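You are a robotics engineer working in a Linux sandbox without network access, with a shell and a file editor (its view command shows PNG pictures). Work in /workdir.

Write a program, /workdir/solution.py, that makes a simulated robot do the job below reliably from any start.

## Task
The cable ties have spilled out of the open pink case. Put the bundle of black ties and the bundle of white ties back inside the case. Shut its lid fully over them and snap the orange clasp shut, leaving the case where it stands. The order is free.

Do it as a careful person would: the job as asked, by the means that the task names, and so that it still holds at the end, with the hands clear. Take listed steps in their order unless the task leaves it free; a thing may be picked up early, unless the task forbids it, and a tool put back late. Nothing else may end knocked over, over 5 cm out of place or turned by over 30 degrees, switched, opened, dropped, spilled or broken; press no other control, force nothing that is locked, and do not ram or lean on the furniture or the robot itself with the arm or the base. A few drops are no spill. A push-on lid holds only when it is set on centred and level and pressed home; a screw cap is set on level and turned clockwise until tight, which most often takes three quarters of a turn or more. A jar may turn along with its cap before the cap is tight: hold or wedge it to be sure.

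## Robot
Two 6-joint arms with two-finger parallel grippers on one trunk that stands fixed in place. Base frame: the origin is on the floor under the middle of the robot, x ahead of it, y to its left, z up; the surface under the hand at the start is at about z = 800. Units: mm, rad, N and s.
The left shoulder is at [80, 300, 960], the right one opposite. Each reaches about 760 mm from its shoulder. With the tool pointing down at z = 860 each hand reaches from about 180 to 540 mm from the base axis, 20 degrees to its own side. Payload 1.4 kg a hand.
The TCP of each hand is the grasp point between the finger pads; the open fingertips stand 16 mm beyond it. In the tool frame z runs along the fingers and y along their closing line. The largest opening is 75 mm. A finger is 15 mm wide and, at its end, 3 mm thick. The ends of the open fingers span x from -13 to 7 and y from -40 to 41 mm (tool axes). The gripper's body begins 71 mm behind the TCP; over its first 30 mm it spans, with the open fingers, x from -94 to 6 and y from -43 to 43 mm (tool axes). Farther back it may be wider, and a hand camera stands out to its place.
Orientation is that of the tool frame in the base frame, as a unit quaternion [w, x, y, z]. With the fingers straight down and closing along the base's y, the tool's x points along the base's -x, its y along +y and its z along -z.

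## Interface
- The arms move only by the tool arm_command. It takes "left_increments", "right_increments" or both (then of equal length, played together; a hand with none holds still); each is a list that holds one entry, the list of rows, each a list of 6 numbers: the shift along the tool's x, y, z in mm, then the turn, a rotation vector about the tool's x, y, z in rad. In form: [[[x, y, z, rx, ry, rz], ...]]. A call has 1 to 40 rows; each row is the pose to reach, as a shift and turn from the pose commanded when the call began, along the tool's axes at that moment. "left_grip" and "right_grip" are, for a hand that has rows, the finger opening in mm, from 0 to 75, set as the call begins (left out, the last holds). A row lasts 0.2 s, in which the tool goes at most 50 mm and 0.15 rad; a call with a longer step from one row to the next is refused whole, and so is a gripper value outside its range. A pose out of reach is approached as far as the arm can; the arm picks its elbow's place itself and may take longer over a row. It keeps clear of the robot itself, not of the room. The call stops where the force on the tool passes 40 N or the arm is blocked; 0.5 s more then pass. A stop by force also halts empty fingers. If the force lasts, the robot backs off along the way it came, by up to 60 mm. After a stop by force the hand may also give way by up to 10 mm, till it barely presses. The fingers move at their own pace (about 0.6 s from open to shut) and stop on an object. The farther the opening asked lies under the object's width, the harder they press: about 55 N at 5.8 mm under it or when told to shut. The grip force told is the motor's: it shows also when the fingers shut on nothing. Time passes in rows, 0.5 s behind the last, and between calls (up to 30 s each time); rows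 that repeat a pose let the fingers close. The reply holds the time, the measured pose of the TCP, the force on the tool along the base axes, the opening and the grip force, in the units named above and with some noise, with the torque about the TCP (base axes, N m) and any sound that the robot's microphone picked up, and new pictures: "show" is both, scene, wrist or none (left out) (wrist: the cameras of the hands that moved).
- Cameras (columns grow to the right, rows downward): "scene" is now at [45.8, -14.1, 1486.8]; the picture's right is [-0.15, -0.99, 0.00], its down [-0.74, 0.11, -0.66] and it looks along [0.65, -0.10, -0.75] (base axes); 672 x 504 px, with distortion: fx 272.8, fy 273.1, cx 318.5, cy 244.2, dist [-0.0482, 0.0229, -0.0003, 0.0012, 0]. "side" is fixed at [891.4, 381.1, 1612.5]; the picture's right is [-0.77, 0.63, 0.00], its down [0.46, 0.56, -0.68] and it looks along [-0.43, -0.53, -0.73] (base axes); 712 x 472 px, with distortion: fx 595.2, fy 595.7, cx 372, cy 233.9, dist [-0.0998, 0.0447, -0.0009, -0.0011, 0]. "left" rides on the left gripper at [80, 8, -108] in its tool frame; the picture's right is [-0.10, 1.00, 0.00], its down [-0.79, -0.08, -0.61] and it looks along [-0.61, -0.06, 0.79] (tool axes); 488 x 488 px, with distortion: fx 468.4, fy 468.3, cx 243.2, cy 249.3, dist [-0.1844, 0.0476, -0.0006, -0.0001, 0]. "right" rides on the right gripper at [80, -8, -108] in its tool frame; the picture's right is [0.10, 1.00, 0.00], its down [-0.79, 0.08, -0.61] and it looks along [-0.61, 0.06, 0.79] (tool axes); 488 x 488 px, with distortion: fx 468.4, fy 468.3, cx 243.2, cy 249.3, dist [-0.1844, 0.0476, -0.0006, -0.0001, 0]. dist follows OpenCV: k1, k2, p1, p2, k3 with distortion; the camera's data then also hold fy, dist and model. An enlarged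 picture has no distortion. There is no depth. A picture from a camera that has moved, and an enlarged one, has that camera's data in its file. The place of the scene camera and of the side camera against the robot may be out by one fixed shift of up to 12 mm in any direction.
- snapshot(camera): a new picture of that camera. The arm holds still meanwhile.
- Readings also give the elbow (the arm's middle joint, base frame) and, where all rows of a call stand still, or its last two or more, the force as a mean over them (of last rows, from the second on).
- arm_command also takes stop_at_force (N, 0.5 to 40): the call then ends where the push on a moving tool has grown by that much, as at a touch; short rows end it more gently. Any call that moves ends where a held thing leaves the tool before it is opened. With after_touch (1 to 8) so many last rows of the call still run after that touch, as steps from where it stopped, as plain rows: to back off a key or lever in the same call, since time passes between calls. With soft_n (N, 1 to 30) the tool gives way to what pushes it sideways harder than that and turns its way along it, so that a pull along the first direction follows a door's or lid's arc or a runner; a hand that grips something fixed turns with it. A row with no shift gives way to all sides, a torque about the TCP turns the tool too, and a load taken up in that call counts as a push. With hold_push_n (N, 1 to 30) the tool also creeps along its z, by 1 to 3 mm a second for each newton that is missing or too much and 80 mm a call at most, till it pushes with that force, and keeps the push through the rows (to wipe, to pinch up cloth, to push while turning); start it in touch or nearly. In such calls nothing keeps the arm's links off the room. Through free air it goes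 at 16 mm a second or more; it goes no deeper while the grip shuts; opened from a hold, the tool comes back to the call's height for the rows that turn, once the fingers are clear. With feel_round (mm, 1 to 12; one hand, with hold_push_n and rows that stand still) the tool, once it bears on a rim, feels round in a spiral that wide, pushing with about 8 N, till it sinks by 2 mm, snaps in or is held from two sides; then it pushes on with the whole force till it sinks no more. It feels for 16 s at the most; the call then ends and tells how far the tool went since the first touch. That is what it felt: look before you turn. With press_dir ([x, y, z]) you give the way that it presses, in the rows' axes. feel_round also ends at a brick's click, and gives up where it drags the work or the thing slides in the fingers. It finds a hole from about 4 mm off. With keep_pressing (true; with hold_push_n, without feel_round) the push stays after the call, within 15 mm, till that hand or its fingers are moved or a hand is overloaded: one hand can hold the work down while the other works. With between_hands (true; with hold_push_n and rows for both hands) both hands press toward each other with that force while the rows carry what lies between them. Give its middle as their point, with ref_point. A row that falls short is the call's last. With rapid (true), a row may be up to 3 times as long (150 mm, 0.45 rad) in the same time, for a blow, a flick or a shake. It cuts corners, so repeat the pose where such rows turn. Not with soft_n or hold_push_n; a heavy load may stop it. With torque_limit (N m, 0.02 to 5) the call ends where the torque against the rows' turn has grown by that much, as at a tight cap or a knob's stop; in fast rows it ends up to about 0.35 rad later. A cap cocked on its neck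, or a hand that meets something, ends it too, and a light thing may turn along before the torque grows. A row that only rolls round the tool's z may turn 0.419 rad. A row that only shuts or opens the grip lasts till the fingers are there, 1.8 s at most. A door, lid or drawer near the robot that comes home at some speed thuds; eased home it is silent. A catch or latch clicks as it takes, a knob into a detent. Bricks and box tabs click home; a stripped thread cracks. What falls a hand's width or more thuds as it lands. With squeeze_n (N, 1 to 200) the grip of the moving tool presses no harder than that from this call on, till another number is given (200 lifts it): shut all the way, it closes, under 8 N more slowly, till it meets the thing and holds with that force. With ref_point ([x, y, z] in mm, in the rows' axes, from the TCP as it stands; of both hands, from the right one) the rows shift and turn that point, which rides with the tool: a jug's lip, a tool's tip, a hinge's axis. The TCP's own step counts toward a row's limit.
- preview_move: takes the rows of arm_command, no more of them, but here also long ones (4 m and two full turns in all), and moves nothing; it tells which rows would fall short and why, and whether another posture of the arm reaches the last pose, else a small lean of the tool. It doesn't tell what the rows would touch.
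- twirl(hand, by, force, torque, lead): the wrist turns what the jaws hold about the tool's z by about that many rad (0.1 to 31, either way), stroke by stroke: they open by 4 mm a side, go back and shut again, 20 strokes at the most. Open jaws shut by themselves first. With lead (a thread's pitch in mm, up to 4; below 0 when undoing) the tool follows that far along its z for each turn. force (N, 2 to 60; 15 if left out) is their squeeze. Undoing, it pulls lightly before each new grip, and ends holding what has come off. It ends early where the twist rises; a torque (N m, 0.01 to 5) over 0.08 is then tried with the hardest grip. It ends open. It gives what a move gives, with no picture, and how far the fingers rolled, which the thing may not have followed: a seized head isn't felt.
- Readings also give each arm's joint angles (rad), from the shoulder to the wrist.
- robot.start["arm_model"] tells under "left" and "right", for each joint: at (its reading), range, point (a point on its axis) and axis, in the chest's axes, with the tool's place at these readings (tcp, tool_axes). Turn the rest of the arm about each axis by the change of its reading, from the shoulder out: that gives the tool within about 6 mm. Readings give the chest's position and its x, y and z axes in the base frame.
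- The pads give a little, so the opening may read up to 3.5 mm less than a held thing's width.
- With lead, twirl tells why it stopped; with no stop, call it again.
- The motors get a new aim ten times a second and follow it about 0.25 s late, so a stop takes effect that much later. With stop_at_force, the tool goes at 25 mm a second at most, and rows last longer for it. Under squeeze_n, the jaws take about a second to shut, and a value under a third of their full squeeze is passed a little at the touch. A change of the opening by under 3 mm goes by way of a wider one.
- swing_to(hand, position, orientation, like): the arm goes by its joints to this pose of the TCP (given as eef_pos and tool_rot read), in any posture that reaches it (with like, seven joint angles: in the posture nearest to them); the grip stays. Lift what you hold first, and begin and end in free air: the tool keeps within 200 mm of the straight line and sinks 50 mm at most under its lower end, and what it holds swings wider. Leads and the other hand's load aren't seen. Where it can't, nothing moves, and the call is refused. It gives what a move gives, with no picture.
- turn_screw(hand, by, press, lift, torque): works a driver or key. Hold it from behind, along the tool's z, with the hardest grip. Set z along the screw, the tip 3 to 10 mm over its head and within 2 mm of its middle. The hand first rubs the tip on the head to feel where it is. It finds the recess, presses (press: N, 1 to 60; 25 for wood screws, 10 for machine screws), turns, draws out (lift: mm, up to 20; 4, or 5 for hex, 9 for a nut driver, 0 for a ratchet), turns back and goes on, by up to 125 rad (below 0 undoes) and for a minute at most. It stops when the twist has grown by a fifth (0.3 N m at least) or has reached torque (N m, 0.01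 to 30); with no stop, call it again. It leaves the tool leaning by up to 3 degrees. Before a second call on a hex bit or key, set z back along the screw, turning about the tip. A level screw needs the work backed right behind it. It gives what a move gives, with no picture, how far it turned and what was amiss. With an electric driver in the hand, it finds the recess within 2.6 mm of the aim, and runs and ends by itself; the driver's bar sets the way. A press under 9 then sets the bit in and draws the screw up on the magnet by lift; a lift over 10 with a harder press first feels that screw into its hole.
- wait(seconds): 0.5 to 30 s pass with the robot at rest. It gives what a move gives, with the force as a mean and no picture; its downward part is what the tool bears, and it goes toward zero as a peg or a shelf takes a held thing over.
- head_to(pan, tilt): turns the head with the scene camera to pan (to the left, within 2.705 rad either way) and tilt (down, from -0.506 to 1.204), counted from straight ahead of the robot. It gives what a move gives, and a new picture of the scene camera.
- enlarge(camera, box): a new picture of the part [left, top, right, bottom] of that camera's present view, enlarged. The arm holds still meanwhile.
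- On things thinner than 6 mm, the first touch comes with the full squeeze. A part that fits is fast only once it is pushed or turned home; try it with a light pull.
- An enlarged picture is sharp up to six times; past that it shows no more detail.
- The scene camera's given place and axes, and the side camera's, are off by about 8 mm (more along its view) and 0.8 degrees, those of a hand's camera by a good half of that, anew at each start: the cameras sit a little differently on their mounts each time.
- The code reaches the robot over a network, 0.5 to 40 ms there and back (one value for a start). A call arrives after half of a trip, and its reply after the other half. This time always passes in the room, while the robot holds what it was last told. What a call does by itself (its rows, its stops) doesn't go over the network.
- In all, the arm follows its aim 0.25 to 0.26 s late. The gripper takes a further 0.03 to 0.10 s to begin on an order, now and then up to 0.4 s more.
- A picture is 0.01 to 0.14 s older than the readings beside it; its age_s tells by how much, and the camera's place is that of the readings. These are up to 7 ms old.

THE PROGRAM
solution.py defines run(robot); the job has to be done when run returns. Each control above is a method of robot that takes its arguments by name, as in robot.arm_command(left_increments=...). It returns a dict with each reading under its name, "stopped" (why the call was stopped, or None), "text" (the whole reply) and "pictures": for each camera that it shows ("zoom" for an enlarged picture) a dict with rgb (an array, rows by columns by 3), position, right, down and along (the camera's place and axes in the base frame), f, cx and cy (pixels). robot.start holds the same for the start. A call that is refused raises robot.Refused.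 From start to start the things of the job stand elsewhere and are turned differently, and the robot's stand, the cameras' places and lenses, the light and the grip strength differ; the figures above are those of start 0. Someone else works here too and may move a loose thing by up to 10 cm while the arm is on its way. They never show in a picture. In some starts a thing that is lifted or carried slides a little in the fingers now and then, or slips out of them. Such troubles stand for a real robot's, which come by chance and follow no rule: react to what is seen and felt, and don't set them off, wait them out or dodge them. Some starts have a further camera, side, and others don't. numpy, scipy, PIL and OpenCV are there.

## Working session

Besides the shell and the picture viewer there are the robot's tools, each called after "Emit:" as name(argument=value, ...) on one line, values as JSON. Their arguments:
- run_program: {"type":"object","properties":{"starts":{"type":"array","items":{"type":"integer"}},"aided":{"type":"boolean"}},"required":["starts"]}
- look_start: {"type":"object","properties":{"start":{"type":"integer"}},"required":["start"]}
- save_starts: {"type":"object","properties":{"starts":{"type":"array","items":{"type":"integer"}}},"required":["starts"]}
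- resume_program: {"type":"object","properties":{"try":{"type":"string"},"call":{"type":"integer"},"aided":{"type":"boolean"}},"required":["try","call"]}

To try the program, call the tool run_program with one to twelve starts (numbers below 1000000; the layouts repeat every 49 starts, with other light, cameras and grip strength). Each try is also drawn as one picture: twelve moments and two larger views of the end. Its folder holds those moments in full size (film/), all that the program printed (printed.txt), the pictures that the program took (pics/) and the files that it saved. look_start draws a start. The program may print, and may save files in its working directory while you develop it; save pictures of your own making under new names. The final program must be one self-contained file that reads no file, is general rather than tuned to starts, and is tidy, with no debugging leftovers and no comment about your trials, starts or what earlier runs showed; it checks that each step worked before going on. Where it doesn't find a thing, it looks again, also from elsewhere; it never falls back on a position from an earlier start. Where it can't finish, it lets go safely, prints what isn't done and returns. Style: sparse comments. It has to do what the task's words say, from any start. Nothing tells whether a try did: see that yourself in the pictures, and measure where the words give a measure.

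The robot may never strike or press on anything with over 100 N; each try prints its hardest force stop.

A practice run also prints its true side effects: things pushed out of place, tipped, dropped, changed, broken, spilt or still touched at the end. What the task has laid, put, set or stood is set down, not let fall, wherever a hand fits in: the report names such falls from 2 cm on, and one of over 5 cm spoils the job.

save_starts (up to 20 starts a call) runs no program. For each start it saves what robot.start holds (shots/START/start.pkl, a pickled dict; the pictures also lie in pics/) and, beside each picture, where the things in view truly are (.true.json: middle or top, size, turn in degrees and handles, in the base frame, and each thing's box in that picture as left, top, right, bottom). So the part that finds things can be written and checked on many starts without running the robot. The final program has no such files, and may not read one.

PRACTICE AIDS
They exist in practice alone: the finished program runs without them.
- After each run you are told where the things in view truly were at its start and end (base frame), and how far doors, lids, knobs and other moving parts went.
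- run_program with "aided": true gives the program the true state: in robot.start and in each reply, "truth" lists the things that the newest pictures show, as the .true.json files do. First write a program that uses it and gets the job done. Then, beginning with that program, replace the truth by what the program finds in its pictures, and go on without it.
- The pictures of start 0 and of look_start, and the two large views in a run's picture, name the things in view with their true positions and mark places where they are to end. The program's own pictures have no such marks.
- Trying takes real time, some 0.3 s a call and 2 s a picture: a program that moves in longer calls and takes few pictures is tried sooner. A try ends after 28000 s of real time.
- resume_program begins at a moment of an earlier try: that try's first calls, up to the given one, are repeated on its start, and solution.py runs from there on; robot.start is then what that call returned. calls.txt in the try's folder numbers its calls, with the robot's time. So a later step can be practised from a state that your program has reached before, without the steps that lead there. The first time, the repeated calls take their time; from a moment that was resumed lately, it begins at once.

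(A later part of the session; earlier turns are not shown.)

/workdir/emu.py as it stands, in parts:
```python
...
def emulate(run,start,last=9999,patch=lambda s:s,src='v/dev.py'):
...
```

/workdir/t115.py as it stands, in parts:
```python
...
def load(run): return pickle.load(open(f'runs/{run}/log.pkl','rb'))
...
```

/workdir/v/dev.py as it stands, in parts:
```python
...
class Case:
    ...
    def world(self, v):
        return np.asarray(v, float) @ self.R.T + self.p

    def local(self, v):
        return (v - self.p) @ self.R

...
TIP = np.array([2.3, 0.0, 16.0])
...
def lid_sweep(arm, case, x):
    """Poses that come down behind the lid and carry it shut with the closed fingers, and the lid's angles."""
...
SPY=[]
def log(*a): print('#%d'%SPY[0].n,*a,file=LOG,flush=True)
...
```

Emit:
run_program(starts=[232,233,234,235,236,237,238,239,240,241,242,243])

```text
start 232: the program ran to its end; ended at 321 s after 154 calls; force stops 0; side effects: none; picture: runs/059_start232/film.png
truly, at the start (base frame, mm): black cable tie bundle middle [465.0, 74.0, 806.0], turned -123.0 degrees; pink case middle [653.0, -21.0, 818.0], turned 169.0 degrees; white cable tie bundle middle [696.0, 135.0, 806.0], turned -49.0 degrees; pink case lid middle [637.0, -102.0, 889.0], turned to 110.0 degrees (shut 0.0, open 110.0); orange case clasp middle [542.0, 0.0, 815.0], turned to 70.0 degrees (shut 0.0, open 70.0); wound stator middle [375.0, -322.0, 824.0], turned 179.0 degrees; green pen middle [342.0, 339.0, 804.0], turned -110.0 degrees; wound stator middle [419.0, -321.0, 861.0], turned -88.0 degrees; wound stator middle [335.0, -414.0, 824.0], turned -88.0 degrees; wound stator middle [379.0, -414.0, 861.0], turned 179.0 degrees; wound stator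 middle [420.0, -229.0, 824.0], turned 178.0 degrees; wound stator middle [463.0, -322.0, 898.0], turned -180.0 degrees; wound stator middle [422.0, -413.0, 898.0], turned 179.0 degrees; wound stator middle [463.0, -322.0, 824.0], turned 179.0 degrees; wound stator middle [422.0, -413.0, 824.0], turned -89.0 degrees; wound stator middle [464.0, -230.0, 861.0], turned -92.0 degrees
truly, at the end (base frame, mm): black cable tie bundle middle [675.0, -7.0, 810.0], turned 174.0 degrees; pink case middle [677.0, -29.0, 818.0], turned 172.0 degrees; white cable tie bundle middle [672.0, -56.0, 810.0], turned -13.0 degrees; pink case lid middle [677.0, -28.0, 841.0], turned to -0.0 degrees (shut 0.0, open 110.0); orange case clasp middle [574.0, -14.0, 829.0], turned to 0.0 degrees (shut 0.0, open 70.0); wound stator middle [408.0, -506.0, 898.0], turned 180.0 degrees; wound stator middle [422.0, -413.0, 898.0], turned 179.0 degrees; wound stator middle [364.0, -505.0, 861.0], turned -179.0 degrees; wound stator middle [379.0, -414.0, 861.0], turned 179.0 degrees; wound stator middle [452.0, -506.0, 935.0], turned -90.0 degrees; wound stator middle [466.0, -415.0, 935.0], turned 178.0 degrees; wound stator middle [335.0, -414.0, 824.0], turned -88.0 degrees; wound stator middle [320.0, -507.0, 824.0], turned 179.0 degrees; wound stator middle [496.0, -507.0, 972.0], turned -90.0 degrees; wound stator middle [509.0, -414.0, 972.0], turned 180.0 degrees; green pen middle [342.0, 339.0, 804.0], turned -110.0 degrees
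truly, parts that move: pink case lid turns from 0 (shut) to 110 (open) degrees: 110 at the start, -0 to 110 on the way, -0 at the end; orange case clasp turns from 0 (shut) to 70 (open) degrees: 70 at the start, 0 to 70 on the way, 0 at the end; black-grip vice lever turns from 0 (shut) to 100 (open) degrees: 0 at the start, 0 to 0 on the way, 0 at the end

start 233: the program ran to its end; ended at 285 s after 131 calls; force stops 0; side effects: none; picture: runs/059_start233/film.png
truly, at the start (base frame, mm): black cable tie bundle middle [337.0, 42.0, 806.0], turned -57.0 degrees; pink case middle [648.0, -139.0, 818.0], turned 94.0 degrees; white cable tie bundle middle [506.0, -28.0, 806.0], turned -127.0 degrees; pink case lid middle [566.0, -143.0, 889.0], turned to 110.0 degrees (shut 0.0, open 110.0); orange case clasp middle [641.0, -27.0, 815.0], turned to 70.0 degrees (shut 0.0, open 70.0); wound stator middle [420.0, -329.0, 824.0], turned 178.0 degrees; wound stator middle [464.0, -330.0, 861.0], turned -92.0 degrees; wound stator middle [508.0, -329.0, 898.0], turned 179.0 degrees; green pen middle [342.0, 234.0, 804.0], turned -110.0 degrees; wound stator middle [419.0, -421.0, 861.0], turned -88.0 degrees; wound stator middle [508.0, -330.0, 824.0], turned -89.0 degrees; wound stator middle [375.0, -422.0, 824.0], turned 179.0 degrees; wound stator middle [463.0, -422.0, 898.0], turned -180.0 degrees; wound stator middle [463.0, -422.0, 824.0], turned 179.0 degrees; wound stator middle [552.0, -329.0, 861.0], turned 179.0 degrees; wound stator middle [552.0, -331.0, 935.0], turned 180.0 degrees
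truly, at the end (base frame, mm): black cable tie bundle middle [681.0, -138.0, 810.0], turned 96.0 degrees; pink case middle [654.0, -140.0, 818.0], turned 90.0 degrees; white cable tie bundle middle [675.0, -142.0, 822.0], turned -90.0 degrees; pink case lid middle [655.0, -139.0, 841.0], turned to -0.0 degrees (shut 0.0, open 110.0); orange case clasp middle [653.0, -36.0, 829.0], turned to 0.0 degrees (shut 0.0, open 70.0); wound stator middle [422.0, -513.0, 898.0], turned 179.0 degrees; wound stator middle [379.0, -514.0, 861.0], turned 179.0 degrees; wound stator middle [466.0, -515.0, 935.0], turned 178.0 degrees; wound stator middle [419.0, -421.0, 861.0], turned -88.0 degrees; wound stator middle [463.0, -422.0, 898.0], turned -180.0 degrees; wound stator middle [335.0, -514.0, 824.0], turned -88.0 degrees; wound stator middle [375.0, -422.0, 824.0], turned 179.0 degrees; wound stator middle [509.0, -514.0, 972.0], turned 180.0 degrees; wound stator middle [507.0, -421.0, 935.0], turned 179.0 degrees; wound stator middle [408.0, -606.0, 898.0], turned 180.0 degrees; wound stator middle [364.0, -605.0, 861.0], turned -179.0 degrees
truly, parts that move: pink case lid turns from 0 (shut) to 110 (open) degrees: 110 at the start, -0 to 110 on the way, -0 at the end; orange case clasp turns from 0 (shut) to 70 (open) degrees: 70 at the start, 0 to 70 on the way, 0 at the end; black-grip vice lever turns from 0 (shut) to 100 (open) degrees: 0 at the start, 0 to 0 on the way, 0 at the end

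start 234: the program ran to its end; ended at 302 s after 145 calls; force stops 0; side effects: none; picture: runs/059_start234/film.png
truly, at the start (base frame, mm): black cable tie bundle middle [374.0, 176.0, 806.0], turned 36.0 degrees; pink case middle [524.0, 2.0, 818.0], turned 109.0 degrees; white cable tie bundle middle [727.0, 148.0, 806.0], turned 69.0 degrees; pink case lid middle [445.0, -23.0, 889.0], turned to 110.0 degrees (shut 0.0, open 110.0); orange case clasp middle [488.0, 109.0, 815.0], turned to 70.0 degrees (shut 0.0, open 70.0); wound stator middle [420.0, -329.0, 824.0], turned 178.0 degrees; wound stator middle [464.0, -330.0, 861.0], turned -92.0 degrees; wound stator middle [508.0, -329.0, 898.0], turned 179.0 degrees; wound stator middle [419.0, -421.0, 861.0], turned -88.0 degrees; green pen middle [342.0, 379.0, 804.0], turned -110.0 degrees; wound stator middle [508.0, -330.0, 824.0], turned -89.0 degrees; wound stator middle [375.0, -422.0, 824.0], turned 179.0 degrees; wound stator middle [463.0, -422.0, 898.0], turned -180.0 degrees; wound stator middle [463.0, -422.0, 824.0], turned 179.0 degrees; wound stator middle [552.0, -329.0, 861.0], turned 179.0 degrees; wound stator middle [507.0, -423.0, 861.0], turned 178.0 degrees
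truly, at the end (base frame, mm): black cable tie bundle middle [511.0, -9.0, 810.0], turned 108.0 degrees; pink case middle [525.0, 1.0, 818.0], turned 109.0 degrees; white cable tie bundle middle [550.0, 9.0, 810.0], turned 108.0 degrees; pink case lid middle [526.0, 3.0, 841.0], turned to -0.0 degrees (shut 0.0, open 110.0); orange case clasp middle [492.0, 100.0, 829.0], turned to 0.0 degrees (shut 0.0, open 70.0); wound stator middle [422.0, -513.0, 898.0], turned 179.0 degrees; wound stator middle [379.0, -514.0, 861.0], turned 179.0 degrees; wound stator middle [419.0, -421.0, 861.0], turned -88.0 degrees; wound stator middle [466.0, -515.0, 935.0], turned 178.0 degrees; wound stator middle [463.0, -422.0, 898.0], turned -180.0 degrees; wound stator middle [335.0, -514.0, 824.0], turned -88.0 degrees; wound stator middle [375.0, -422.0, 824.0], turned 179.0 degrees; wound stator middle [507.0, -421.0, 935.0], turned 179.0 degrees; wound stator middle [509.0, -514.0, 972.0], turned 180.0 degrees; green pen middle [342.0, 379.0, 804.0], turned -110.0 degrees; wound stator middle [408.0, -606.0, 898.0], turned 180.0 degrees
truly, parts that move: pink case lid turns from 0 (shut) to 110 (open) degrees: 110 at the start, -0 to 110 on the way, -0 at the end; orange case clasp turns from 0 (shut) to 70 (open) degrees: 70 at the start, 0 to 70 on the way, 0 at the end; black-grip vice lever turns from 0 (shut) to 100 (open) degrees: 0 at the start, 0 to 0 on the way, 0 at the end; black-grip vice jaw slides from -14 (shut) to 2 (open) mm: -0 at the start, -0 to -0 on the way, -0 at the end

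start 235: the program ran to its end; ended at 237 s after 104 calls; force stops 0; side effects: none; picture: runs/059_start235/film.png
truly, at the start (base frame, mm): black cable tie bundle middle [417.0, 64.0, 806.0], turned -89.0 degrees; pink case middle [709.0, -181.0, 818.0], turned -173.0 degrees; white cable tie bundle middle [587.0, -83.0, 806.0], turned -4.0 degrees; pink case lid middle [718.0, -263.0, 889.0], turned to 110.0 degrees (shut 0.0, open 110.0); orange case clasp middle [597.0, -195.0, 815.0], turned to 70.0 degrees (shut 0.0, open 70.0); wound stator middle [420.0, -379.0, 824.0], turned 178.0 degrees; wound stator middle [464.0, -380.0, 861.0], turned -92.0 degrees; wound stator middle [508.0, -379.0, 898.0], turned 179.0 degrees; wound stator middle [508.0, -380.0, 824.0], turned -89.0 degrees; green pen middle [342.0, 182.0, 804.0], turned -110.0 degrees; wound stator middle [552.0, -379.0, 861.0], turned 179.0 degrees; wound stator middle [419.0, -471.0, 861.0], turned -88.0 degrees; wound stator middle [552.0, -381.0, 935.0], turned 180.0 degrees; wound stator middle [375.0, -472.0, 824.0], turned 179.0 degrees; wound stator middle [463.0, -472.0, 898.0], turned -180.0 degrees; wound stator middle [463.0, -472.0, 824.0], turned 179.0 degrees
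truly, at the end (base frame, mm): black cable tie bundle middle [708.0, -159.0, 810.0], turned -173.0 degrees; pink case middle [710.0, -179.0, 818.0], turned -173.0 degrees; white cable tie bundle middle [707.0, -201.0, 810.0], turned 6.0 degrees; pink case lid middle [719.0, -259.0, 890.0], turned to 107.9 degrees (shut 0.0, open 110.0); orange case clasp middle [598.0, -194.0, 815.0], turned to 70.0 degrees (shut 0.0, open 70.0); wound stator middle [419.0, -471.0, 861.0], turned -88.0 degrees; wound stator middle [463.0, -472.0, 898.0], turned -180.0 degrees; wound stator middle [422.0, -563.0, 898.0], turned 179.0 degrees; wound stator middle [375.0, -472.0, 824.0], turned 179.0 degrees; wound stator middle [379.0, -564.0, 861.0], turned 179.0 degrees; wound stator middle [466.0, -565.0, 935.0], turned 178.0 degrees; wound stator middle [507.0, -471.0, 935.0], turned 179.0 degrees; slotted stator middle [372.0, 550.0, 836.0], turned -149.0 degrees; wound stator middle [335.0, -564.0, 824.0], turned -88.0 degrees; wound stator middle [464.0, -380.0, 861.0], turned -92.0 degrees; wound stator middle [420.0, -379.0, 824.0], turned 178.0 degrees
truly, parts that move: pink case lid turns from 0 (shut) to 110 (open) degrees: 110 at the start, 107.9 to 110 on the way, 107.9 at the end; orange case clasp turns from 0 (shut) to 70 (open) degrees: 70 at the start, 70 to 70 on the way, 70 at the end; black-grip vice lever turns from 0 (shut) to 100 (open) degrees: 0 at the start, 0 to 0 on the way, 0 at the end; black-grip vice jaw slides from -14 (shut) to 2 (open) mm: -0 at the start, -0 to -0 on the way, -0 at the end
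Stopped: the lid is not shut. Not done: shutting the lid, shutting the clasp.

start 236: the program ran to its end; ended at 499 s after 204 calls; force stops 0; side effects: none; picture: runs/059_start236/film.png
truly, at the start (base frame, mm): black cable tie bundle middle [328.0, -88.0, 806.0], turned 125.0 degrees; pink case middle [625.0, -212.0, 818.0], turned 29.0 degrees; white cable tie bundle middle [647.0, -34.0, 806.0], turned -93.0 degrees; pink case lid middle [585.0, -140.0, 889.0], turned to 110.0 degrees (shut 0.0, open 110.0); orange case clasp middle [723.0, -157.0, 815.0], turned to 70.0 degrees (shut 0.0, open 70.0); wound stator middle [370.0, -379.0, 824.0], turned 178.0 degrees; wound stator middle [414.0, -380.0, 861.0], turned -92.0 degrees; wound stator middle [458.0, -379.0, 898.0], turned 179.0 degrees; green pen middle [292.0, 185.0, 804.0], turned -110.0 degrees; wound stator middle [458.0, -380.0, 824.0], turned -89.0 degrees; wound stator middle [325.0, -472.0, 824.0], turned 179.0 degrees; wound stator middle [369.0, -471.0, 861.0], turned -88.0 degrees; wound stator middle [413.0, -472.0, 898.0], turned -180.0 degrees; wound stator middle [413.0, -472.0, 824.0], turned 179.0 degrees; wound stator middle [502.0, -379.0, 861.0], turned 179.0 degrees; wound stator middle [502.0, -381.0, 935.0], turned 180.0 degrees
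truly, at the end (base frame, mm): black cable tie bundle middle [639.0, -229.0, 810.0], turned 32.0 degrees; pink case middle [628.0, -211.0, 818.0], turned 32.0 degrees; white cable tie bundle middle [621.0, -191.0, 810.0], turned -149.0 degrees; pink case lid middle [629.0, -211.0, 841.0], turned to -0.0 degrees (shut 0.0, open 110.0); orange case clasp middle [716.0, -155.0, 829.0], turned to 0.0 degrees (shut 0.0, open 70.0); wound stator middle [413.0, -472.0, 898.0], turned -180.0 degrees; wound stator middle [369.0, -471.0, 861.0], turned -88.0 degrees; wound stator middle [457.0, -471.0, 935.0], turned 179.0 degrees; wound stator middle [372.0, -563.0, 898.0], turned 179.0 degrees; wound stator middle [416.0, -565.0, 935.0], turned 178.0 degrees; wound stator middle [325.0, -472.0, 824.0], turned 179.0 degrees; wound stator middle [329.0, -564.0, 861.0], turned 179.0 degrees; wound stator middle [414.0, -380.0, 861.0], turned -92.0 degrees; wound stator middle [459.0, -564.0, 972.0], turned 180.0 degrees; wound stator middle [501.0, -471.0, 972.0], turned 179.0 degrees; wound stator middle [458.0, -379.0, 898.0], turned 179.0 degrees
truly, parts that move: pink case lid turns from 0 (shut) to 110 (open) degrees: 110 at the start, -0 to 110 on the way, -0 at the end; orange case clasp turns from 0 (shut) to 70 (open) degrees: 70 at the start, 0 to 70 on the way, 0 at the end; black-grip vice lever turns from 0 (shut) to 100 (open) degrees: 0 at the start, 0 to 0 on the way, 0 at the end; black-grip vice jaw slides from -14 (shut) to 2 (open) mm: -0 at the start, -0 to -0 on the way, -0 at the end

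start 237: the program ran to its end; ended at 228 s after 106 calls; force stops 0; side effects: none; picture: runs/059_start237/film.png
truly, at the start (base frame, mm): black cable tie bundle middle [410.0, 73.0, 806.0], turned 126.0 degrees; pink case middle [488.0, -165.0, 818.0], turned 59.0 degrees; white cable tie bundle middle [682.0, 31.0, 806.0], turned 47.0 degrees; pink case lid middle [418.0, -121.0, 889.0], turned to 110.0 degrees (shut 0.0, open 110.0); orange case clasp middle [546.0, -69.0, 815.0], turned to 70.0 degrees (shut 0.0, open 70.0); green pen middle [292.0, 275.0, 804.0], turned -110.0 degrees; slotted stator middle [322.0, 450.0, 836.0], turned -149.0 degrees; tally book middle [544.0, 241.0, 804.0], turned -172.0 degrees; wound stator middle [414.0, -480.0, 861.0], turned -92.0 degrees; wound stator middle [458.0, -479.0, 898.0], turned 179.0 degrees; wound stator middle [370.0, -479.0, 824.0], turned 178.0 degrees; wound stator middle [458.0, -480.0, 824.0], turned -89.0 degrees; wound stator middle [502.0, -479.0, 861.0], turned 179.0 degrees; wound stator middle [502.0, -481.0, 935.0], turned 180.0 degrees; wound stator middle [546.0, -479.0, 898.0], turned -88.0 degrees; wound stator middle [546.0, -479.0, 824.0], turned -90.0 degrees
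truly, at the end (base frame, mm): black cable tie bundle middle [499.0, -176.0, 810.0], turned 60.0 degrees; pink case middle [488.0, -165.0, 818.0], turned 59.0 degrees; white cable tie bundle middle [476.0, -151.0, 810.0], turned 61.0 degrees; pink case lid middle [489.0, -165.0, 841.0], turned to -0.0 degrees (shut 0.0, open 110.0); orange case clasp middle [542.0, -76.0, 829.0], turned to 0.0 degrees (shut 0.0, open 70.0); slotted stator middle [322.0, 450.0, 836.0], turned -149.0 degrees; wound stator middle [414.0, -480.0, 861.0], turned -92.0 degrees; wound stator middle [458.0, -479.0, 898.0], turned 179.0 degrees; wound stator middle [413.0, -572.0, 898.0], turned -180.0 degrees; wound stator middle [370.0, -479.0, 824.0], turned 178.0 degrees; wound stator middle [369.0, -571.0, 861.0], turned -88.0 degrees; wound stator middle [457.0, -571.0, 935.0], turned 179.0 degrees; wound stator middle [502.0, -481.0, 935.0], turned 180.0 degrees; wound stator middle [325.0, -572.0, 824.0], turned 179.0 degrees; wound stator middle [501.0, -571.0, 972.0], turned 179.0 degrees; green pen middle [292.0, 275.0, 804.0], turned -110.0 degrees
truly, parts that move: pink case lid turns from 0 (shut) to 110 (open) degrees: 110 at the start, -0 to 110 on the way, -0 at the end; orange case clasp turns from 0 (shut) to 70 (open) degrees: 70 at the start, 0 to 70 on the way, 0 at the end; black-grip vice lever turns from 0 (shut) to 100 (open) degrees: 0 at the start, 0 to 0 on the way, 0 at the end; black-grip vice jaw slides from -14 (shut) to 2 (open) mm: -0 at the start, -0 to -0 on the way, -0 at the end

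start 238: the program ran to its end; ended at 306 s after 134 calls; force stops 0; side effects: none; picture: runs/059_start238/film.png
truly, at the start (base frame, mm): black cable tie bundle middle [377.0, 68.0, 806.0], turned -84.0 degrees; pink case middle [702.0, -129.0, 818.0], turned -103.0 degrees; white cable tie bundle middle [726.0, 66.0, 806.0], turned -102.0 degrees; pink case lid middle [782.0, -148.0, 889.0], turned to 110.0 degrees (shut 0.0, open 110.0); orange case clasp middle [677.0, -239.0, 815.0], turned to 70.0 degrees (shut 0.0, open 70.0); wound stator middle [470.0, -329.0, 824.0], turned 178.0 degrees; green pen middle [340.0, 292.0, 804.0], turned -110.0 degrees; wound stator middle [514.0, -330.0, 861.0], turned -92.0 degrees; wound stator middle [425.0, -422.0, 824.0], turned 179.0 degrees; wound stator middle [469.0, -421.0, 861.0], turned -88.0 degrees; wound stator middle [558.0, -329.0, 898.0], turned 179.0 degrees; wound stator middle [513.0, -422.0, 898.0], turned -180.0 degrees; wound stator middle [558.0, -330.0, 824.0], turned -89.0 degrees; wound stator middle [513.0, -422.0, 824.0], turned 179.0 degrees; wound stator middle [557.0, -423.0, 861.0], turned 178.0 degrees; wound stator middle [557.0, -421.0, 935.0], turned 179.0 degrees
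truly, at the end (base frame, mm): black cable tie bundle middle [731.0, -130.0, 810.0], turned -100.0 degrees; pink case middle [703.0, -128.0, 818.0], turned -101.0 degrees; white cable tie bundle middle [707.0, -128.0, 816.0], turned -100.0 degrees; pink case lid middle [702.0, -129.0, 841.0], turned to -0.0 degrees (shut 0.0, open 110.0); orange case clasp middle [682.0, -231.0, 829.0], turned to 0.0 degrees (shut 0.0, open 70.0); wound stator middle [429.0, -514.0, 861.0], turned 179.0 degrees; wound stator middle [472.0, -513.0, 898.0], turned 179.0 degrees; wound stator middle [385.0, -514.0, 824.0], turned -88.0 degrees; wound stator middle [469.0, -421.0, 861.0], turned -88.0 degrees; wound stator middle [425.0, -422.0, 824.0], turned 179.0 degrees; green pen middle [340.0, 292.0, 804.0], turned -110.0 degrees; wound stator middle [516.0, -515.0, 935.0], turned 178.0 degrees; wound stator middle [414.0, -605.0, 861.0], turned -179.0 degrees; wound stator middle [513.0, -422.0, 898.0], turned -180.0 degrees; wound stator middle [458.0, -606.0, 898.0], turned 180.0 degrees; wound stator middle [370.0, -607.0, 824.0], turned 179.0 degrees
truly, parts that move: pink case lid turns from 0 (shut) to 110 (open) degrees: 110 at the start, -0 to 110 on the way, -0 at the end; orange case clasp turns from 0 (shut) to 70 (open) degrees: 70 at the start, 0 to 70 on the way, 0 at the end; black-grip vice lever turns from 0 (shut) to 100 (open) degrees: 0 at the start, 0 to 0 on the way, 0 at the end; black-grip vice jaw slides from -14 (shut) to 2 (open) mm: -0 at the start, -0 to -0 on the way, -0 at the end

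start 239: the program ran to its end; ended at 336 s after 142 calls; force stops 0; side effects: none; picture: runs/059_start239/film.png
truly, at the start (base frame, mm): black cable tie bundle middle [324.0, 48.0, 806.0], turned 12.0 degrees; pink case middle [598.0, -207.0, 818.0], turned 7.0 degrees; white cable tie bundle middle [732.0, -56.0, 806.0], turned -69.0 degrees; pink case lid middle [590.0, -125.0, 889.0], turned to 110.0 degrees (shut 0.0, open 110.0); orange case clasp middle [710.0, -194.0, 815.0], turned to 70.0 degrees (shut 0.0, open 70.0); wound stator middle [420.0, -329.0, 824.0], turned 178.0 degrees; wound stator middle [464.0, -330.0, 861.0], turned -92.0 degrees; wound stator middle [508.0, -329.0, 898.0], turned 179.0 degrees; wound stator middle [419.0, -421.0, 861.0], turned -88.0 degrees; wound stator middle [508.0, -330.0, 824.0], turned -89.0 degrees; wound stator middle [375.0, -422.0, 824.0], turned 179.0 degrees; wound stator middle [463.0, -422.0, 898.0], turned -180.0 degrees; wound stator middle [463.0, -422.0, 824.0], turned 179.0 degrees; green pen middle [342.0, 178.0, 804.0], turned -110.0 degrees; wound stator middle [552.0, -329.0, 861.0], turned 179.0 degrees; wound stator middle [507.0, -423.0, 861.0], turned 178.0 degrees
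truly, at the end (base frame, mm): black cable tie bundle middle [594.0, -188.0, 810.0], turned 9.0 degrees; pink case middle [597.0, -208.0, 818.0], turned 6.0 degrees; white cable tie bundle middle [603.0, -228.0, 810.0], turned 7.0 degrees; pink case lid middle [598.0, -208.0, 841.0], turned to -0.0 degrees (shut 0.0, open 110.0); orange case clasp middle [701.0, -197.0, 829.0], turned to 0.0 degrees (shut 0.0, open 70.0); wound stator middle [422.0, -513.0, 898.0], turned 179.0 degrees; wound stator middle [379.0, -514.0, 861.0], turned 179.0 degrees; wound stator middle [466.0, -515.0, 935.0], turned 178.0 degrees; wound stator middle [419.0, -421.0, 861.0], turned -88.0 degrees; wound stator middle [335.0, -514.0, 824.0], turned -88.0 degrees; wound stator middle [463.0, -422.0, 898.0], turned -180.0 degrees; wound stator middle [375.0, -422.0, 824.0], turned 179.0 degrees; wound stator middle [509.0, -514.0, 972.0], turned 180.0 degrees; wound stator middle [408.0, -606.0, 898.0], turned 180.0 degrees; wound stator middle [507.0, -421.0, 935.0], turned 179.0 degrees; wound stator middle [364.0, -605.0, 861.0], turned -179.0 degrees
truly, parts that move: pink case lid turns from 0 (shut) to 110 (open) degrees: 110 at the start, -0 to 110 on the way, -0 at the end; orange case clasp turns from 0 (shut) to 70 (open) degrees: 70 at the start, 0 to 70 on the way, 0 at the end; black-grip vice lever turns from 0 (shut) to 100 (open) degrees: 0 at the start, 0 to 0 on the way, 0 at the end; black-grip vice jaw slides from -14 (shut) to 2 (open) mm: -0 at the start, -0 to -0 on the way, -0 at the end

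start 240: the program ran to its end; ended at 419 s after 179 calls; force stops 0; side effects: none; picture: runs/059_start240/film.png
truly, at the start (base frame, mm): black cable tie bundle middle [361.0, 3.0, 806.0], turned 26.0 degrees; pink case middle [623.0, -175.0, 818.0], turned -13.0 degrees; white cable tie bundle middle [647.0, 5.0, 806.0], turned -119.0 degrees; pink case lid middle [642.0, -95.0, 889.0], turned to 110.0 degrees (shut 0.0, open 110.0); orange case clasp middle [733.0, -200.0, 815.0], turned to 70.0 degrees (shut 0.0, open 70.0); wound stator middle [370.0, -329.0, 824.0], turned 178.0 degrees; wound stator middle [414.0, -330.0, 861.0], turned -92.0 degrees; wound stator middle [325.0, -422.0, 824.0], turned 179.0 degrees; wound stator middle [369.0, -421.0, 861.0], turned -88.0 degrees; wound stator middle [458.0, -329.0, 898.0], turned 179.0 degrees; green pen middle [292.0, 208.0, 804.0], turned -110.0 degrees; wound stator middle [413.0, -422.0, 898.0], turned -180.0 degrees; wound stator middle [458.0, -330.0, 824.0], turned -89.0 degrees; wound stator middle [413.0, -422.0, 824.0], turned 179.0 degrees; wound stator middle [457.0, -423.0, 861.0], turned 178.0 degrees; wound stator middle [457.0, -421.0, 935.0], turned 179.0 degrees
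truly, at the end (base frame, mm): black cable tie bundle middle [615.0, -196.0, 810.0], turned -14.0 degrees; pink case middle [616.0, -172.0, 818.0], turned -14.0 degrees; white cable tie bundle middle [625.0, -148.0, 810.0], turned 167.0 degrees; pink case lid middle [616.0, -173.0, 841.0], turned to -0.0 degrees (shut 0.0, open 110.0); orange case clasp middle [717.0, -196.0, 829.0], turned to 0.0 degrees (shut 0.0, open 70.0); wound stator middle [372.0, -513.0, 898.0], turned 179.0 degrees; wound stator middle [416.0, -515.0, 935.0], turned 178.0 degrees; wound stator middle [413.0, -422.0, 898.0], turned -180.0 degrees; wound stator middle [329.0, -514.0, 861.0], turned 179.0 degrees; wound stator middle [459.0, -514.0, 972.0], turned 180.0 degrees; wound stator middle [369.0, -421.0, 861.0], turned -88.0 degrees; wound stator middle [457.0, -421.0, 935.0], turned 179.0 degrees; wound stator middle [325.0, -422.0, 824.0], turned 179.0 degrees; wound stator middle [501.0, -421.0, 972.0], turned 179.0 degrees; wound stator middle [285.0, -514.0, 824.0], turned -88.0 degrees; wound stator middle [402.0, -606.0, 935.0], turned -90.0 degrees
truly, parts that move: pink case lid turns from 0 (shut) to 110 (open) degrees: 110 at the start, -0 to 110 on the way, -0 at the end; orange case clasp turns from 0 (shut) to 70 (open) degrees: 70 at the start, 0 to 70 on the way, 0 at the end; black-grip vice lever turns from 0 (shut) to 100 (open) degrees: 0 at the start, 0 to 0 on the way, 0 at the end; black-grip vice jaw slides from -14 (shut) to 2 (open) mm: -0 at the start, -0 to -0 on the way, -0 at the end

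start 241: the program ran to its end; ended at 271 s after 127 calls; force stops 0; side effects: none; picture: runs/059_start241/film.png
truly, at the start (base frame, mm): black cable tie bundle middle [372.0, -16.0, 806.0], turned -77.0 degrees; pink case middle [634.0, -126.0, 818.0], turned -172.0 degrees; white cable tie bundle middle [544.0, 5.0, 806.0], turned 155.0 degrees; pink case lid middle [644.0, -208.0, 889.0], turned to 110.0 degrees (shut 0.0, open 110.0); orange case clasp middle [523.0, -141.0, 815.0], turned to 70.0 degrees (shut 0.0, open 70.0); wound stator middle [420.0, -379.0, 824.0], turned 178.0 degrees; wound stator middle [464.0, -380.0, 861.0], turned -92.0 degrees; wound stator middle [508.0, -379.0, 898.0], turned 179.0 degrees; green pen middle [297.0, 242.0, 804.0], turned -110.0 degrees; wound stator middle [508.0, -380.0, 824.0], turned -89.0 degrees; wound stator middle [419.0, -471.0, 861.0], turned -88.0 degrees; wound stator middle [552.0, -379.0, 861.0], turned 179.0 degrees; wound stator middle [375.0, -472.0, 824.0], turned 179.0 degrees; wound stator middle [463.0, -472.0, 898.0], turned -180.0 degrees; wound stator middle [552.0, -381.0, 935.0], turned 180.0 degrees; wound stator middle [463.0, -472.0, 824.0], turned 179.0 degrees
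truly, at the end (base frame, mm): black cable tie bundle middle [643.0, -111.0, 810.0], turned -172.0 degrees; pink case middle [643.0, -127.0, 818.0], turned -172.0 degrees; white cable tie bundle middle [649.0, -148.0, 810.0], turned -172.0 degrees; pink case lid middle [642.0, -126.0, 841.0], turned to -0.0 degrees (shut 0.0, open 110.0); orange case clasp middle [540.0, -142.0, 829.0], turned to 0.0 degrees (shut 0.0, open 70.0); wound stator middle [419.0, -471.0, 861.0], turned -88.0 degrees; wound stator middle [422.0, -563.0, 898.0], turned 179.0 degrees; wound stator middle [463.0, -472.0, 898.0], turned -180.0 degrees; wound stator middle [379.0, -564.0, 861.0], turned 179.0 degrees; wound stator middle [375.0, -472.0, 824.0], turned 179.0 degrees; wound stator middle [466.0, -565.0, 935.0], turned 178.0 degrees; slotted stator middle [372.0, 550.0, 836.0], turned -149.0 degrees; wound stator middle [507.0, -471.0, 935.0], turned 179.0 degrees; wound stator middle [335.0, -564.0, 824.0], turned -88.0 degrees; wound stator middle [509.0, -564.0, 972.0], turned 180.0 degrees; wound stator middle [464.0, -380.0, 861.0], turned -92.0 degrees
truly, parts that move: pink case lid turns from 0 (shut) to 110 (open) degrees: 110 at the start, -0 to 110 on the way, -0 at the end; orange case clasp turns from 0 (shut) to 70 (open) degrees: 70 at the start, 0 to 70 on the way, 0 at the end; black-grip vice lever turns from 0 (shut) to 100 (open) degrees: 0 at the start, 0 to 0 on the way, 0 at the end

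start 242: the program ran to its end; ended at 257 s after 127 calls; force stops 0; side effects: none; picture: runs/059_start242/film.png
truly, at the start (base frame, mm): black cable tie bundle middle [372.0, 24.0, 806.0], turned 43.0 degrees; pink case middle [547.0, -126.0, 818.0], turned -89.0 degrees; white cable tie bundle middle [530.0, 24.0, 806.0], turned 22.0 degrees; pink case lid middle [630.0, -126.0, 889.0], turned to 110.0 degrees (shut 0.0, open 110.0); orange case clasp middle [548.0, -238.0, 815.0], turned to 70.0 degrees (shut 0.0, open 70.0); wound stator middle [420.0, -329.0, 824.0], turned 178.0 degrees; wound stator middle [464.0, -330.0, 861.0], turned -92.0 degrees; green pen middle [342.0, 258.0, 804.0], turned -110.0 degrees; wound stator middle [508.0, -329.0, 898.0], turned 179.0 degrees; wound stator middle [419.0, -421.0, 861.0], turned -88.0 degrees; wound stator middle [508.0, -330.0, 824.0], turned -89.0 degrees; wound stator middle [375.0, -422.0, 824.0], turned 179.0 degrees; wound stator middle [463.0, -422.0, 898.0], turned -180.0 degrees; wound stator middle [463.0, -422.0, 824.0], turned 179.0 degrees; wound stator middle [552.0, -329.0, 861.0], turned 179.0 degrees; wound stator middle [552.0, -331.0, 935.0], turned 180.0 degrees
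truly, at the end (base frame, mm): black cable tie bundle middle [542.0, -119.0, 810.0], turned -93.0 degrees; pink case middle [523.0, -120.0, 818.0], turned -95.0 degrees; white cable tie bundle middle [503.0, -122.0, 810.0], turned 83.0 degrees; pink case lid middle [522.0, -121.0, 841.0], turned to -0.0 degrees (shut 0.0, open 110.0); orange case clasp middle [513.0, -224.0, 829.0], turned to 0.7 degrees (shut 0.0, open 70.0); wound stator middle [422.0, -513.0, 898.0], turned 179.0 degrees; wound stator middle [379.0, -514.0, 861.0], turned 179.0 degrees; wound stator middle [466.0, -515.0, 935.0], turned 178.0 degrees; wound stator middle [419.0, -421.0, 861.0], turned -88.0 degrees; wound stator middle [335.0, -514.0, 824.0], turned -88.0 degrees; wound stator middle [463.0, -422.0, 898.0], turned -180.0 degrees; wound stator middle [375.0, -422.0, 824.0], turned 179.0 degrees; wound stator middle [509.0, -514.0, 972.0], turned 180.0 degrees; wound stator middle [408.0, -606.0, 898.0], turned 180.0 degrees; wound stator middle [507.0, -421.0, 935.0], turned 179.0 degrees; wound stator middle [364.0, -605.0, 861.0], turned -179.0 degrees
truly, parts that move: pink case lid turns from 0 (shut) to 110 (open) degrees: 110 at the start, -0 to 110 on the way, -0 at the end; orange case clasp turns from 0 (shut) to 70 (open) degrees: 70 at the start, 0.6 to 70 on the way, 0.7 at the end; black-grip vice lever turns from 0 (shut) to 100 (open) degrees: 0 at the start, 0 to 0 on the way, 0 at the end

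start 243: the program ran to its end; ended at 232 s after 123 calls; force stops 0; side effects: none; picture: runs/059_start243/film.png
truly, at the start (base frame, mm): black cable tie bundle middle [354.0, 138.0, 806.0], turned -9.0 degrees; pink case middle [433.0, -98.0, 818.0], turned 9.0 degrees; white cable tie bundle middle [629.0, 35.0, 806.0], turned 53.0 degrees; pink case lid middle [421.0, -16.0, 889.0], turned to 110.0 degrees (shut 0.0, open 110.0); orange case clasp middle [544.0, -81.0, 815.0], turned to 70.0 degrees (shut 0.0, open 70.0); green pen middle [342.0, 257.0, 804.0], turned -110.0 degrees; wound stator middle [420.0, -429.0, 824.0], turned 178.0 degrees; wound stator middle [464.0, -430.0, 861.0], turned -92.0 degrees; wound stator middle [508.0, -429.0, 898.0], turned 179.0 degrees; wound stator middle [508.0, -430.0, 824.0], turned -89.0 degrees; wound stator middle [552.0, -429.0, 861.0], turned 179.0 degrees; wound stator middle [552.0, -431.0, 935.0], turned 180.0 degrees; slotted stator middle [372.0, 500.0, 836.0], turned -149.0 degrees; wound stator middle [419.0, -521.0, 861.0], turned -88.0 degrees; tally book middle [594.0, 223.0, 804.0], turned -172.0 degrees; wound stator middle [375.0, -522.0, 824.0], turned 179.0 degrees
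truly, at the end (base frame, mm): black cable tie bundle middle [429.0, -79.0, 810.0], turned 3.0 degrees; pink case middle [432.0, -100.0, 818.0], turned 9.0 degrees; white cable tie bundle middle [434.0, -123.0, 810.0], turned 3.0 degrees; pink case lid middle [433.0, -100.0, 841.0], turned to -0.0 degrees (shut 0.0, open 110.0); orange case clasp middle [535.0, -83.0, 829.0], turned to 0.0 degrees (shut 0.0, open 70.0); slotted stator middle [372.0, 500.0, 836.0], turned -149.0 degrees; wound stator middle [419.0, -521.0, 861.0], turned -88.0 degrees; wound stator middle [463.0, -522.0, 898.0], turned -180.0 degrees; wound stator middle [375.0, -522.0, 824.0], turned 179.0 degrees; wound stator middle [422.0, -613.0, 898.0], turned 179.0 degrees; wound stator middle [379.0, -614.0, 861.0], turned 179.0 degrees; wound stator middle [507.0, -521.0, 935.0], turned 179.0 degrees; wound stator middle [464.0, -430.0, 861.0], turned -92.0 degrees; wound stator middle [466.0, -615.0, 935.0], turned 178.0 degrees; wound stator middle [420.0, -429.0, 824.0], turned 178.0 degrees; wound stator middle [508.0, -429.0, 898.0], turned 179.0 degrees
truly, parts that move: pink case lid turns from 0 (shut) to 110 (open) degrees: 110 at the start, -0 to 110 on the way, -0 at the end; orange case clasp turns from 0 (shut) to 70 (open) degrees: 70 at the start, 0 to 70 on the way, 0 at the end; black-grip vice lever turns from 0 (shut) to 100 (open) degrees: 0 at the start, 0 to 0 on the way, 0 at the end; black-grip vice jaw slides from -14 (shut) to 2 (open) mm: -0 at the start, -0 to -0 on the way, -0 at the end
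```

```bash
cd /workdir && sed -n '/^def bearing/,/^def hook/p' plan.py && cut -c1-150 runs/059_start235/calls.txt | sed -n '62,106p'; ls runs/059_start235/film
```

```text
def bearing(frame, R, depth):
    """Sets the fingers against a face that looks along frame's x, depth below its top edge. Gives the TCP's offset
    from that edge, the way off the contact, and how far the fingers lean over the edge and so bear on it instead."""
    A = flipped(frame) @ R
    tips, roots = np.moveaxis(FINGER_EDGES @ flipped(A)[..., None, :, :], -2, 0)
    down = np.concatenate([tips - roots, A[..., None, :, 2]], -2)
    over = np.maximum(np.arctan2(down[..., 0], -down[..., 2]), 0)
    aside = 0.5 * down[..., 1] / np.maximum(np.hypot(down[..., 0], down[..., 2]), np.abs(down[..., 1]))
    offsets = np.asarray(depth)[..., None, None] * np.stack([np.sin(over), aside, -np.cos(over)], -1)[..., :4, :] - tips
    off = turn(1, -over[..., 4])[..., 0]
    first = np.exp(dot(offsets, off[..., None, :]))
    first /= first.sum(-1, keepdims=True)
    return apply(frame, (first[..., None] * offsets).sum(-2)), apply(frame, off), dot(first, over[..., :4])


def lid_sweep(arm, case, x):
    """Poses that come down behind the lid and carry it shut with the closed fingers, and the lid's angles."""
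    ahead, depth, tilt, tilt_end, swing, roll = x.T[..., None]
    share = np.r_[1, 1, np.linspace(1, 0, 10)]
    angles = case.lid * share
    R = aimed(arm, case.p, tilt_end + (tilt - tilt_end) * share, swing, roll)
    axes = case.R @ turn(0, -angles)
    offset, off, _ = bearing(axes[..., [2, 0, 1]] * [1, -1, -1], R, depth)
    p = case.world(Case.HINGE) + axes @ [0, -114.5, 8.6] + ahead[..., None] * case.R[:, 0] + offset
    p[..., :2, :] += 28 * off[..., :2, :]
    p[..., 0, :] += 45 * backward(R[..., 0, :, :])
    return p, R, angles


def plan_lid(world, arm):
    def cost(x):
        p, R, angles = lid_sweep(arm, world.case, x)
        lack = np.maximum(world.shortfall(arm, p[:, :2], R[:, :2], 0),
                          world.shortfall(arm, p[:, 2::3], R[:, 2::3], 0, touch='lid', lid=angles[2::3, None]))
        return (strain(lack) + np.abs(x - [0, 24, 0.1, 0.1, 0, 0]) @ [0, 0.2, 5, 4, 4, 1]
                + 0.15 * np.abs(np.abs(x[:, 0]) - 45))

    return search([(-80, 80), (10, 35), (-0.4, 1.2), (-0.4, 1.1), (-0.8, 0.8), (-1.9, 1.9)], cost, 2000, 12)


def hook(arm, case, x):
62 104.9 s arm_command
63 109.1 s arm_command
64 110.6 s wait
65 110.6 s snapshot
66 115.4 s arm_command
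67 116.4 s head_to
68 116.5 s enlarge
69 124.5 s arm_command
70 125.6 s arm_command
71 133.3 s arm_command
72 135.5 s arm_command
73 136.4 s arm_command
74 137.7 s arm_command
75 143.4 s arm_command
76 144.4 s head_to
77 144.5 s enlarge
78 154.7 s arm_command
79 156.0 s arm_command
80 163.9 s arm_command
81 166.0 s arm_command
82 166.9 s arm_command
83 167.9 s arm_command
84 174.2 s arm_command
85 175.2 s head_to
86 175.2 s enlarge
87 185.4 s arm_command
88 186.7 s arm_command
89 194.6 s arm_command
90 196.8 s arm_command
91 197.8 s arm_command
92 198.7 s arm_command
93 205.1 s arm_command
94 206.1 s head_to
95 206.1 s enlarge
96 216.0 s arm_command
97 217.1 s arm_command
98 225.1 s arm_command
99 227.4 s arm_command
100 228.3 s arm_command
101 229.2 s arm_command
102 235.5 s arm_command
103 236.6 s head_to
104 236.6 s enlarge
00_0s.png
01_15s.png
02_39s.png
03_57s.png
04_77s.png
05_96s.png
06_116s.png
07_143s.png
08_164s.png
09_185s.png
10_217s.png
11_237s.png
```

View /workdir/runs/059_start235/film.png

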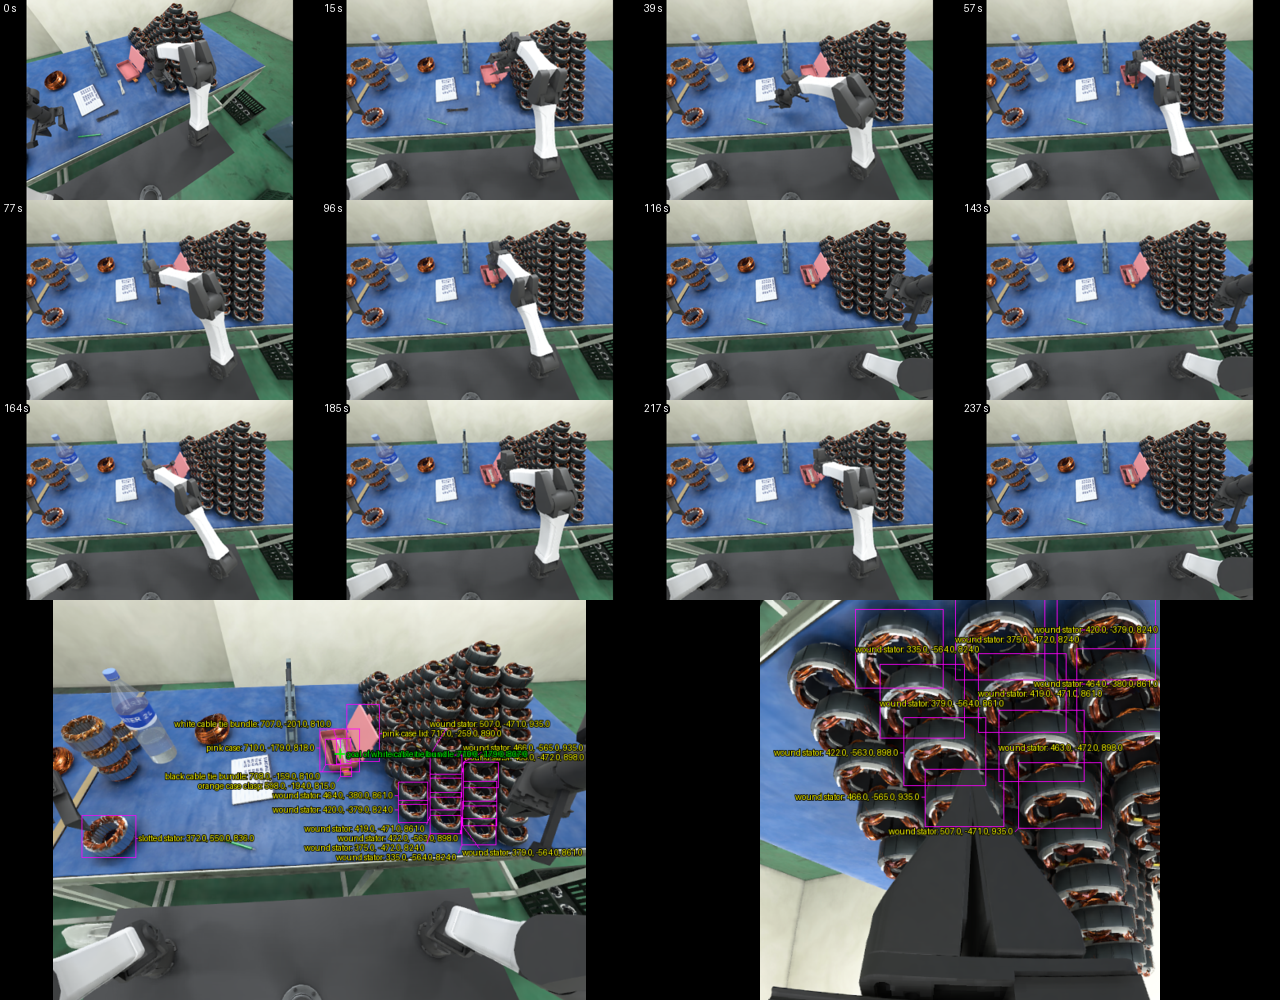

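Emit:
save_starts(starts=[235,232,242])

```text
shots/235: start.pkl, pics/000_scene.true.json, pics/000_right.true.json, pics/000_left.true.json, pics/000_side.true.json
shots/232: start.pkl, pics/000_scene.true.json, pics/000_right.true.json, pics/000_left.true.json, pics/000_side.true.json
shots/242: start.pkl, pics/000_scene.true.json, pics/000_right.true.json, pics/000_left.true.json, pics/000_side.true.json
```

```bash
cd /workdir && cat > t118.py <<'E'
import sys,pickle,numpy as np,emu
s=pickle.load(open(f'shots/{sys.argv[2]}/start.pkl','rb'))
def patch(t):
    a="            p, R, _ = lid_sweep(arm, world.case, x)\n            if self.travel"
    assert a in t
    return t.replace(a,"            p, R, _ = lid_sweep(arm, world.case, x); log('SWEEP', 'tip', world.case.local(p[[1,2,4]]+R[[1,2,4]]@TIP).round().tolist(), 'z', world.case.R.T@R[1][:,2], 'case', world.case.p, np.degrees(world.case.yaw), 'err', np.degrees(arm.errors[:6]), arm.errors[6:11]); import pickle; pickle.dump((world.room.field, world.case.p, world.case.yaw, world.case.lid, arm.errors), open('v/lid%d.pkl' % SPY[0].n, 'wb'))\n            if self.travel")
emu.emulate(sys.argv[1],s,int(sys.argv[3]),patch)
E
timeout 560 python3 t118.py 059_start235 235 90 2>&1 | grep -E "SWEEP|plan_lid|look case| lid |Error|mount" | cut -c1-330
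```

```text
#9 mount right 1 6.8
#9 look case 752 0.99 [-0.1 -0.1  0. ] [110.1  73.1] gaze -0.76
#12 look case 796 1.0 [ 0.  -0.3  0. ] [109.1  71.5] gaze -0.76
#30 look case 508 1.0 [ 0.5 -5.5  0. ] [110.2  73.3] gaze -0.84
#46 look case 564 1.0 [0.1 6.  0. ] [113.8  72.3] gaze -0.78
#65 look case 556 1.0 [-0.2 -4.6  0. ] [110.9  73.4] gaze -0.85
#81 look case 660 0.99 [0.7 1.6 0. ] [108.1  71.2] gaze -0.76
#85 plan_lid right [-45.2   11.54   0.89   0.9   -0.59   1.61] 13.6
#85 SWEEP tip [[-50.0, 139.0, 157.0], [-50.0, 119.0, 138.0], [-50.0, 71.0, 148.0]] z [-0.68  0.52 -0.52] case [ 707.72 -170.3   800.  ] 187.60235711204288 err [0.53 0.37 0.05 1.7  1.05 2.73] [1.73 2.62 2.23 2.81 0.04]
```

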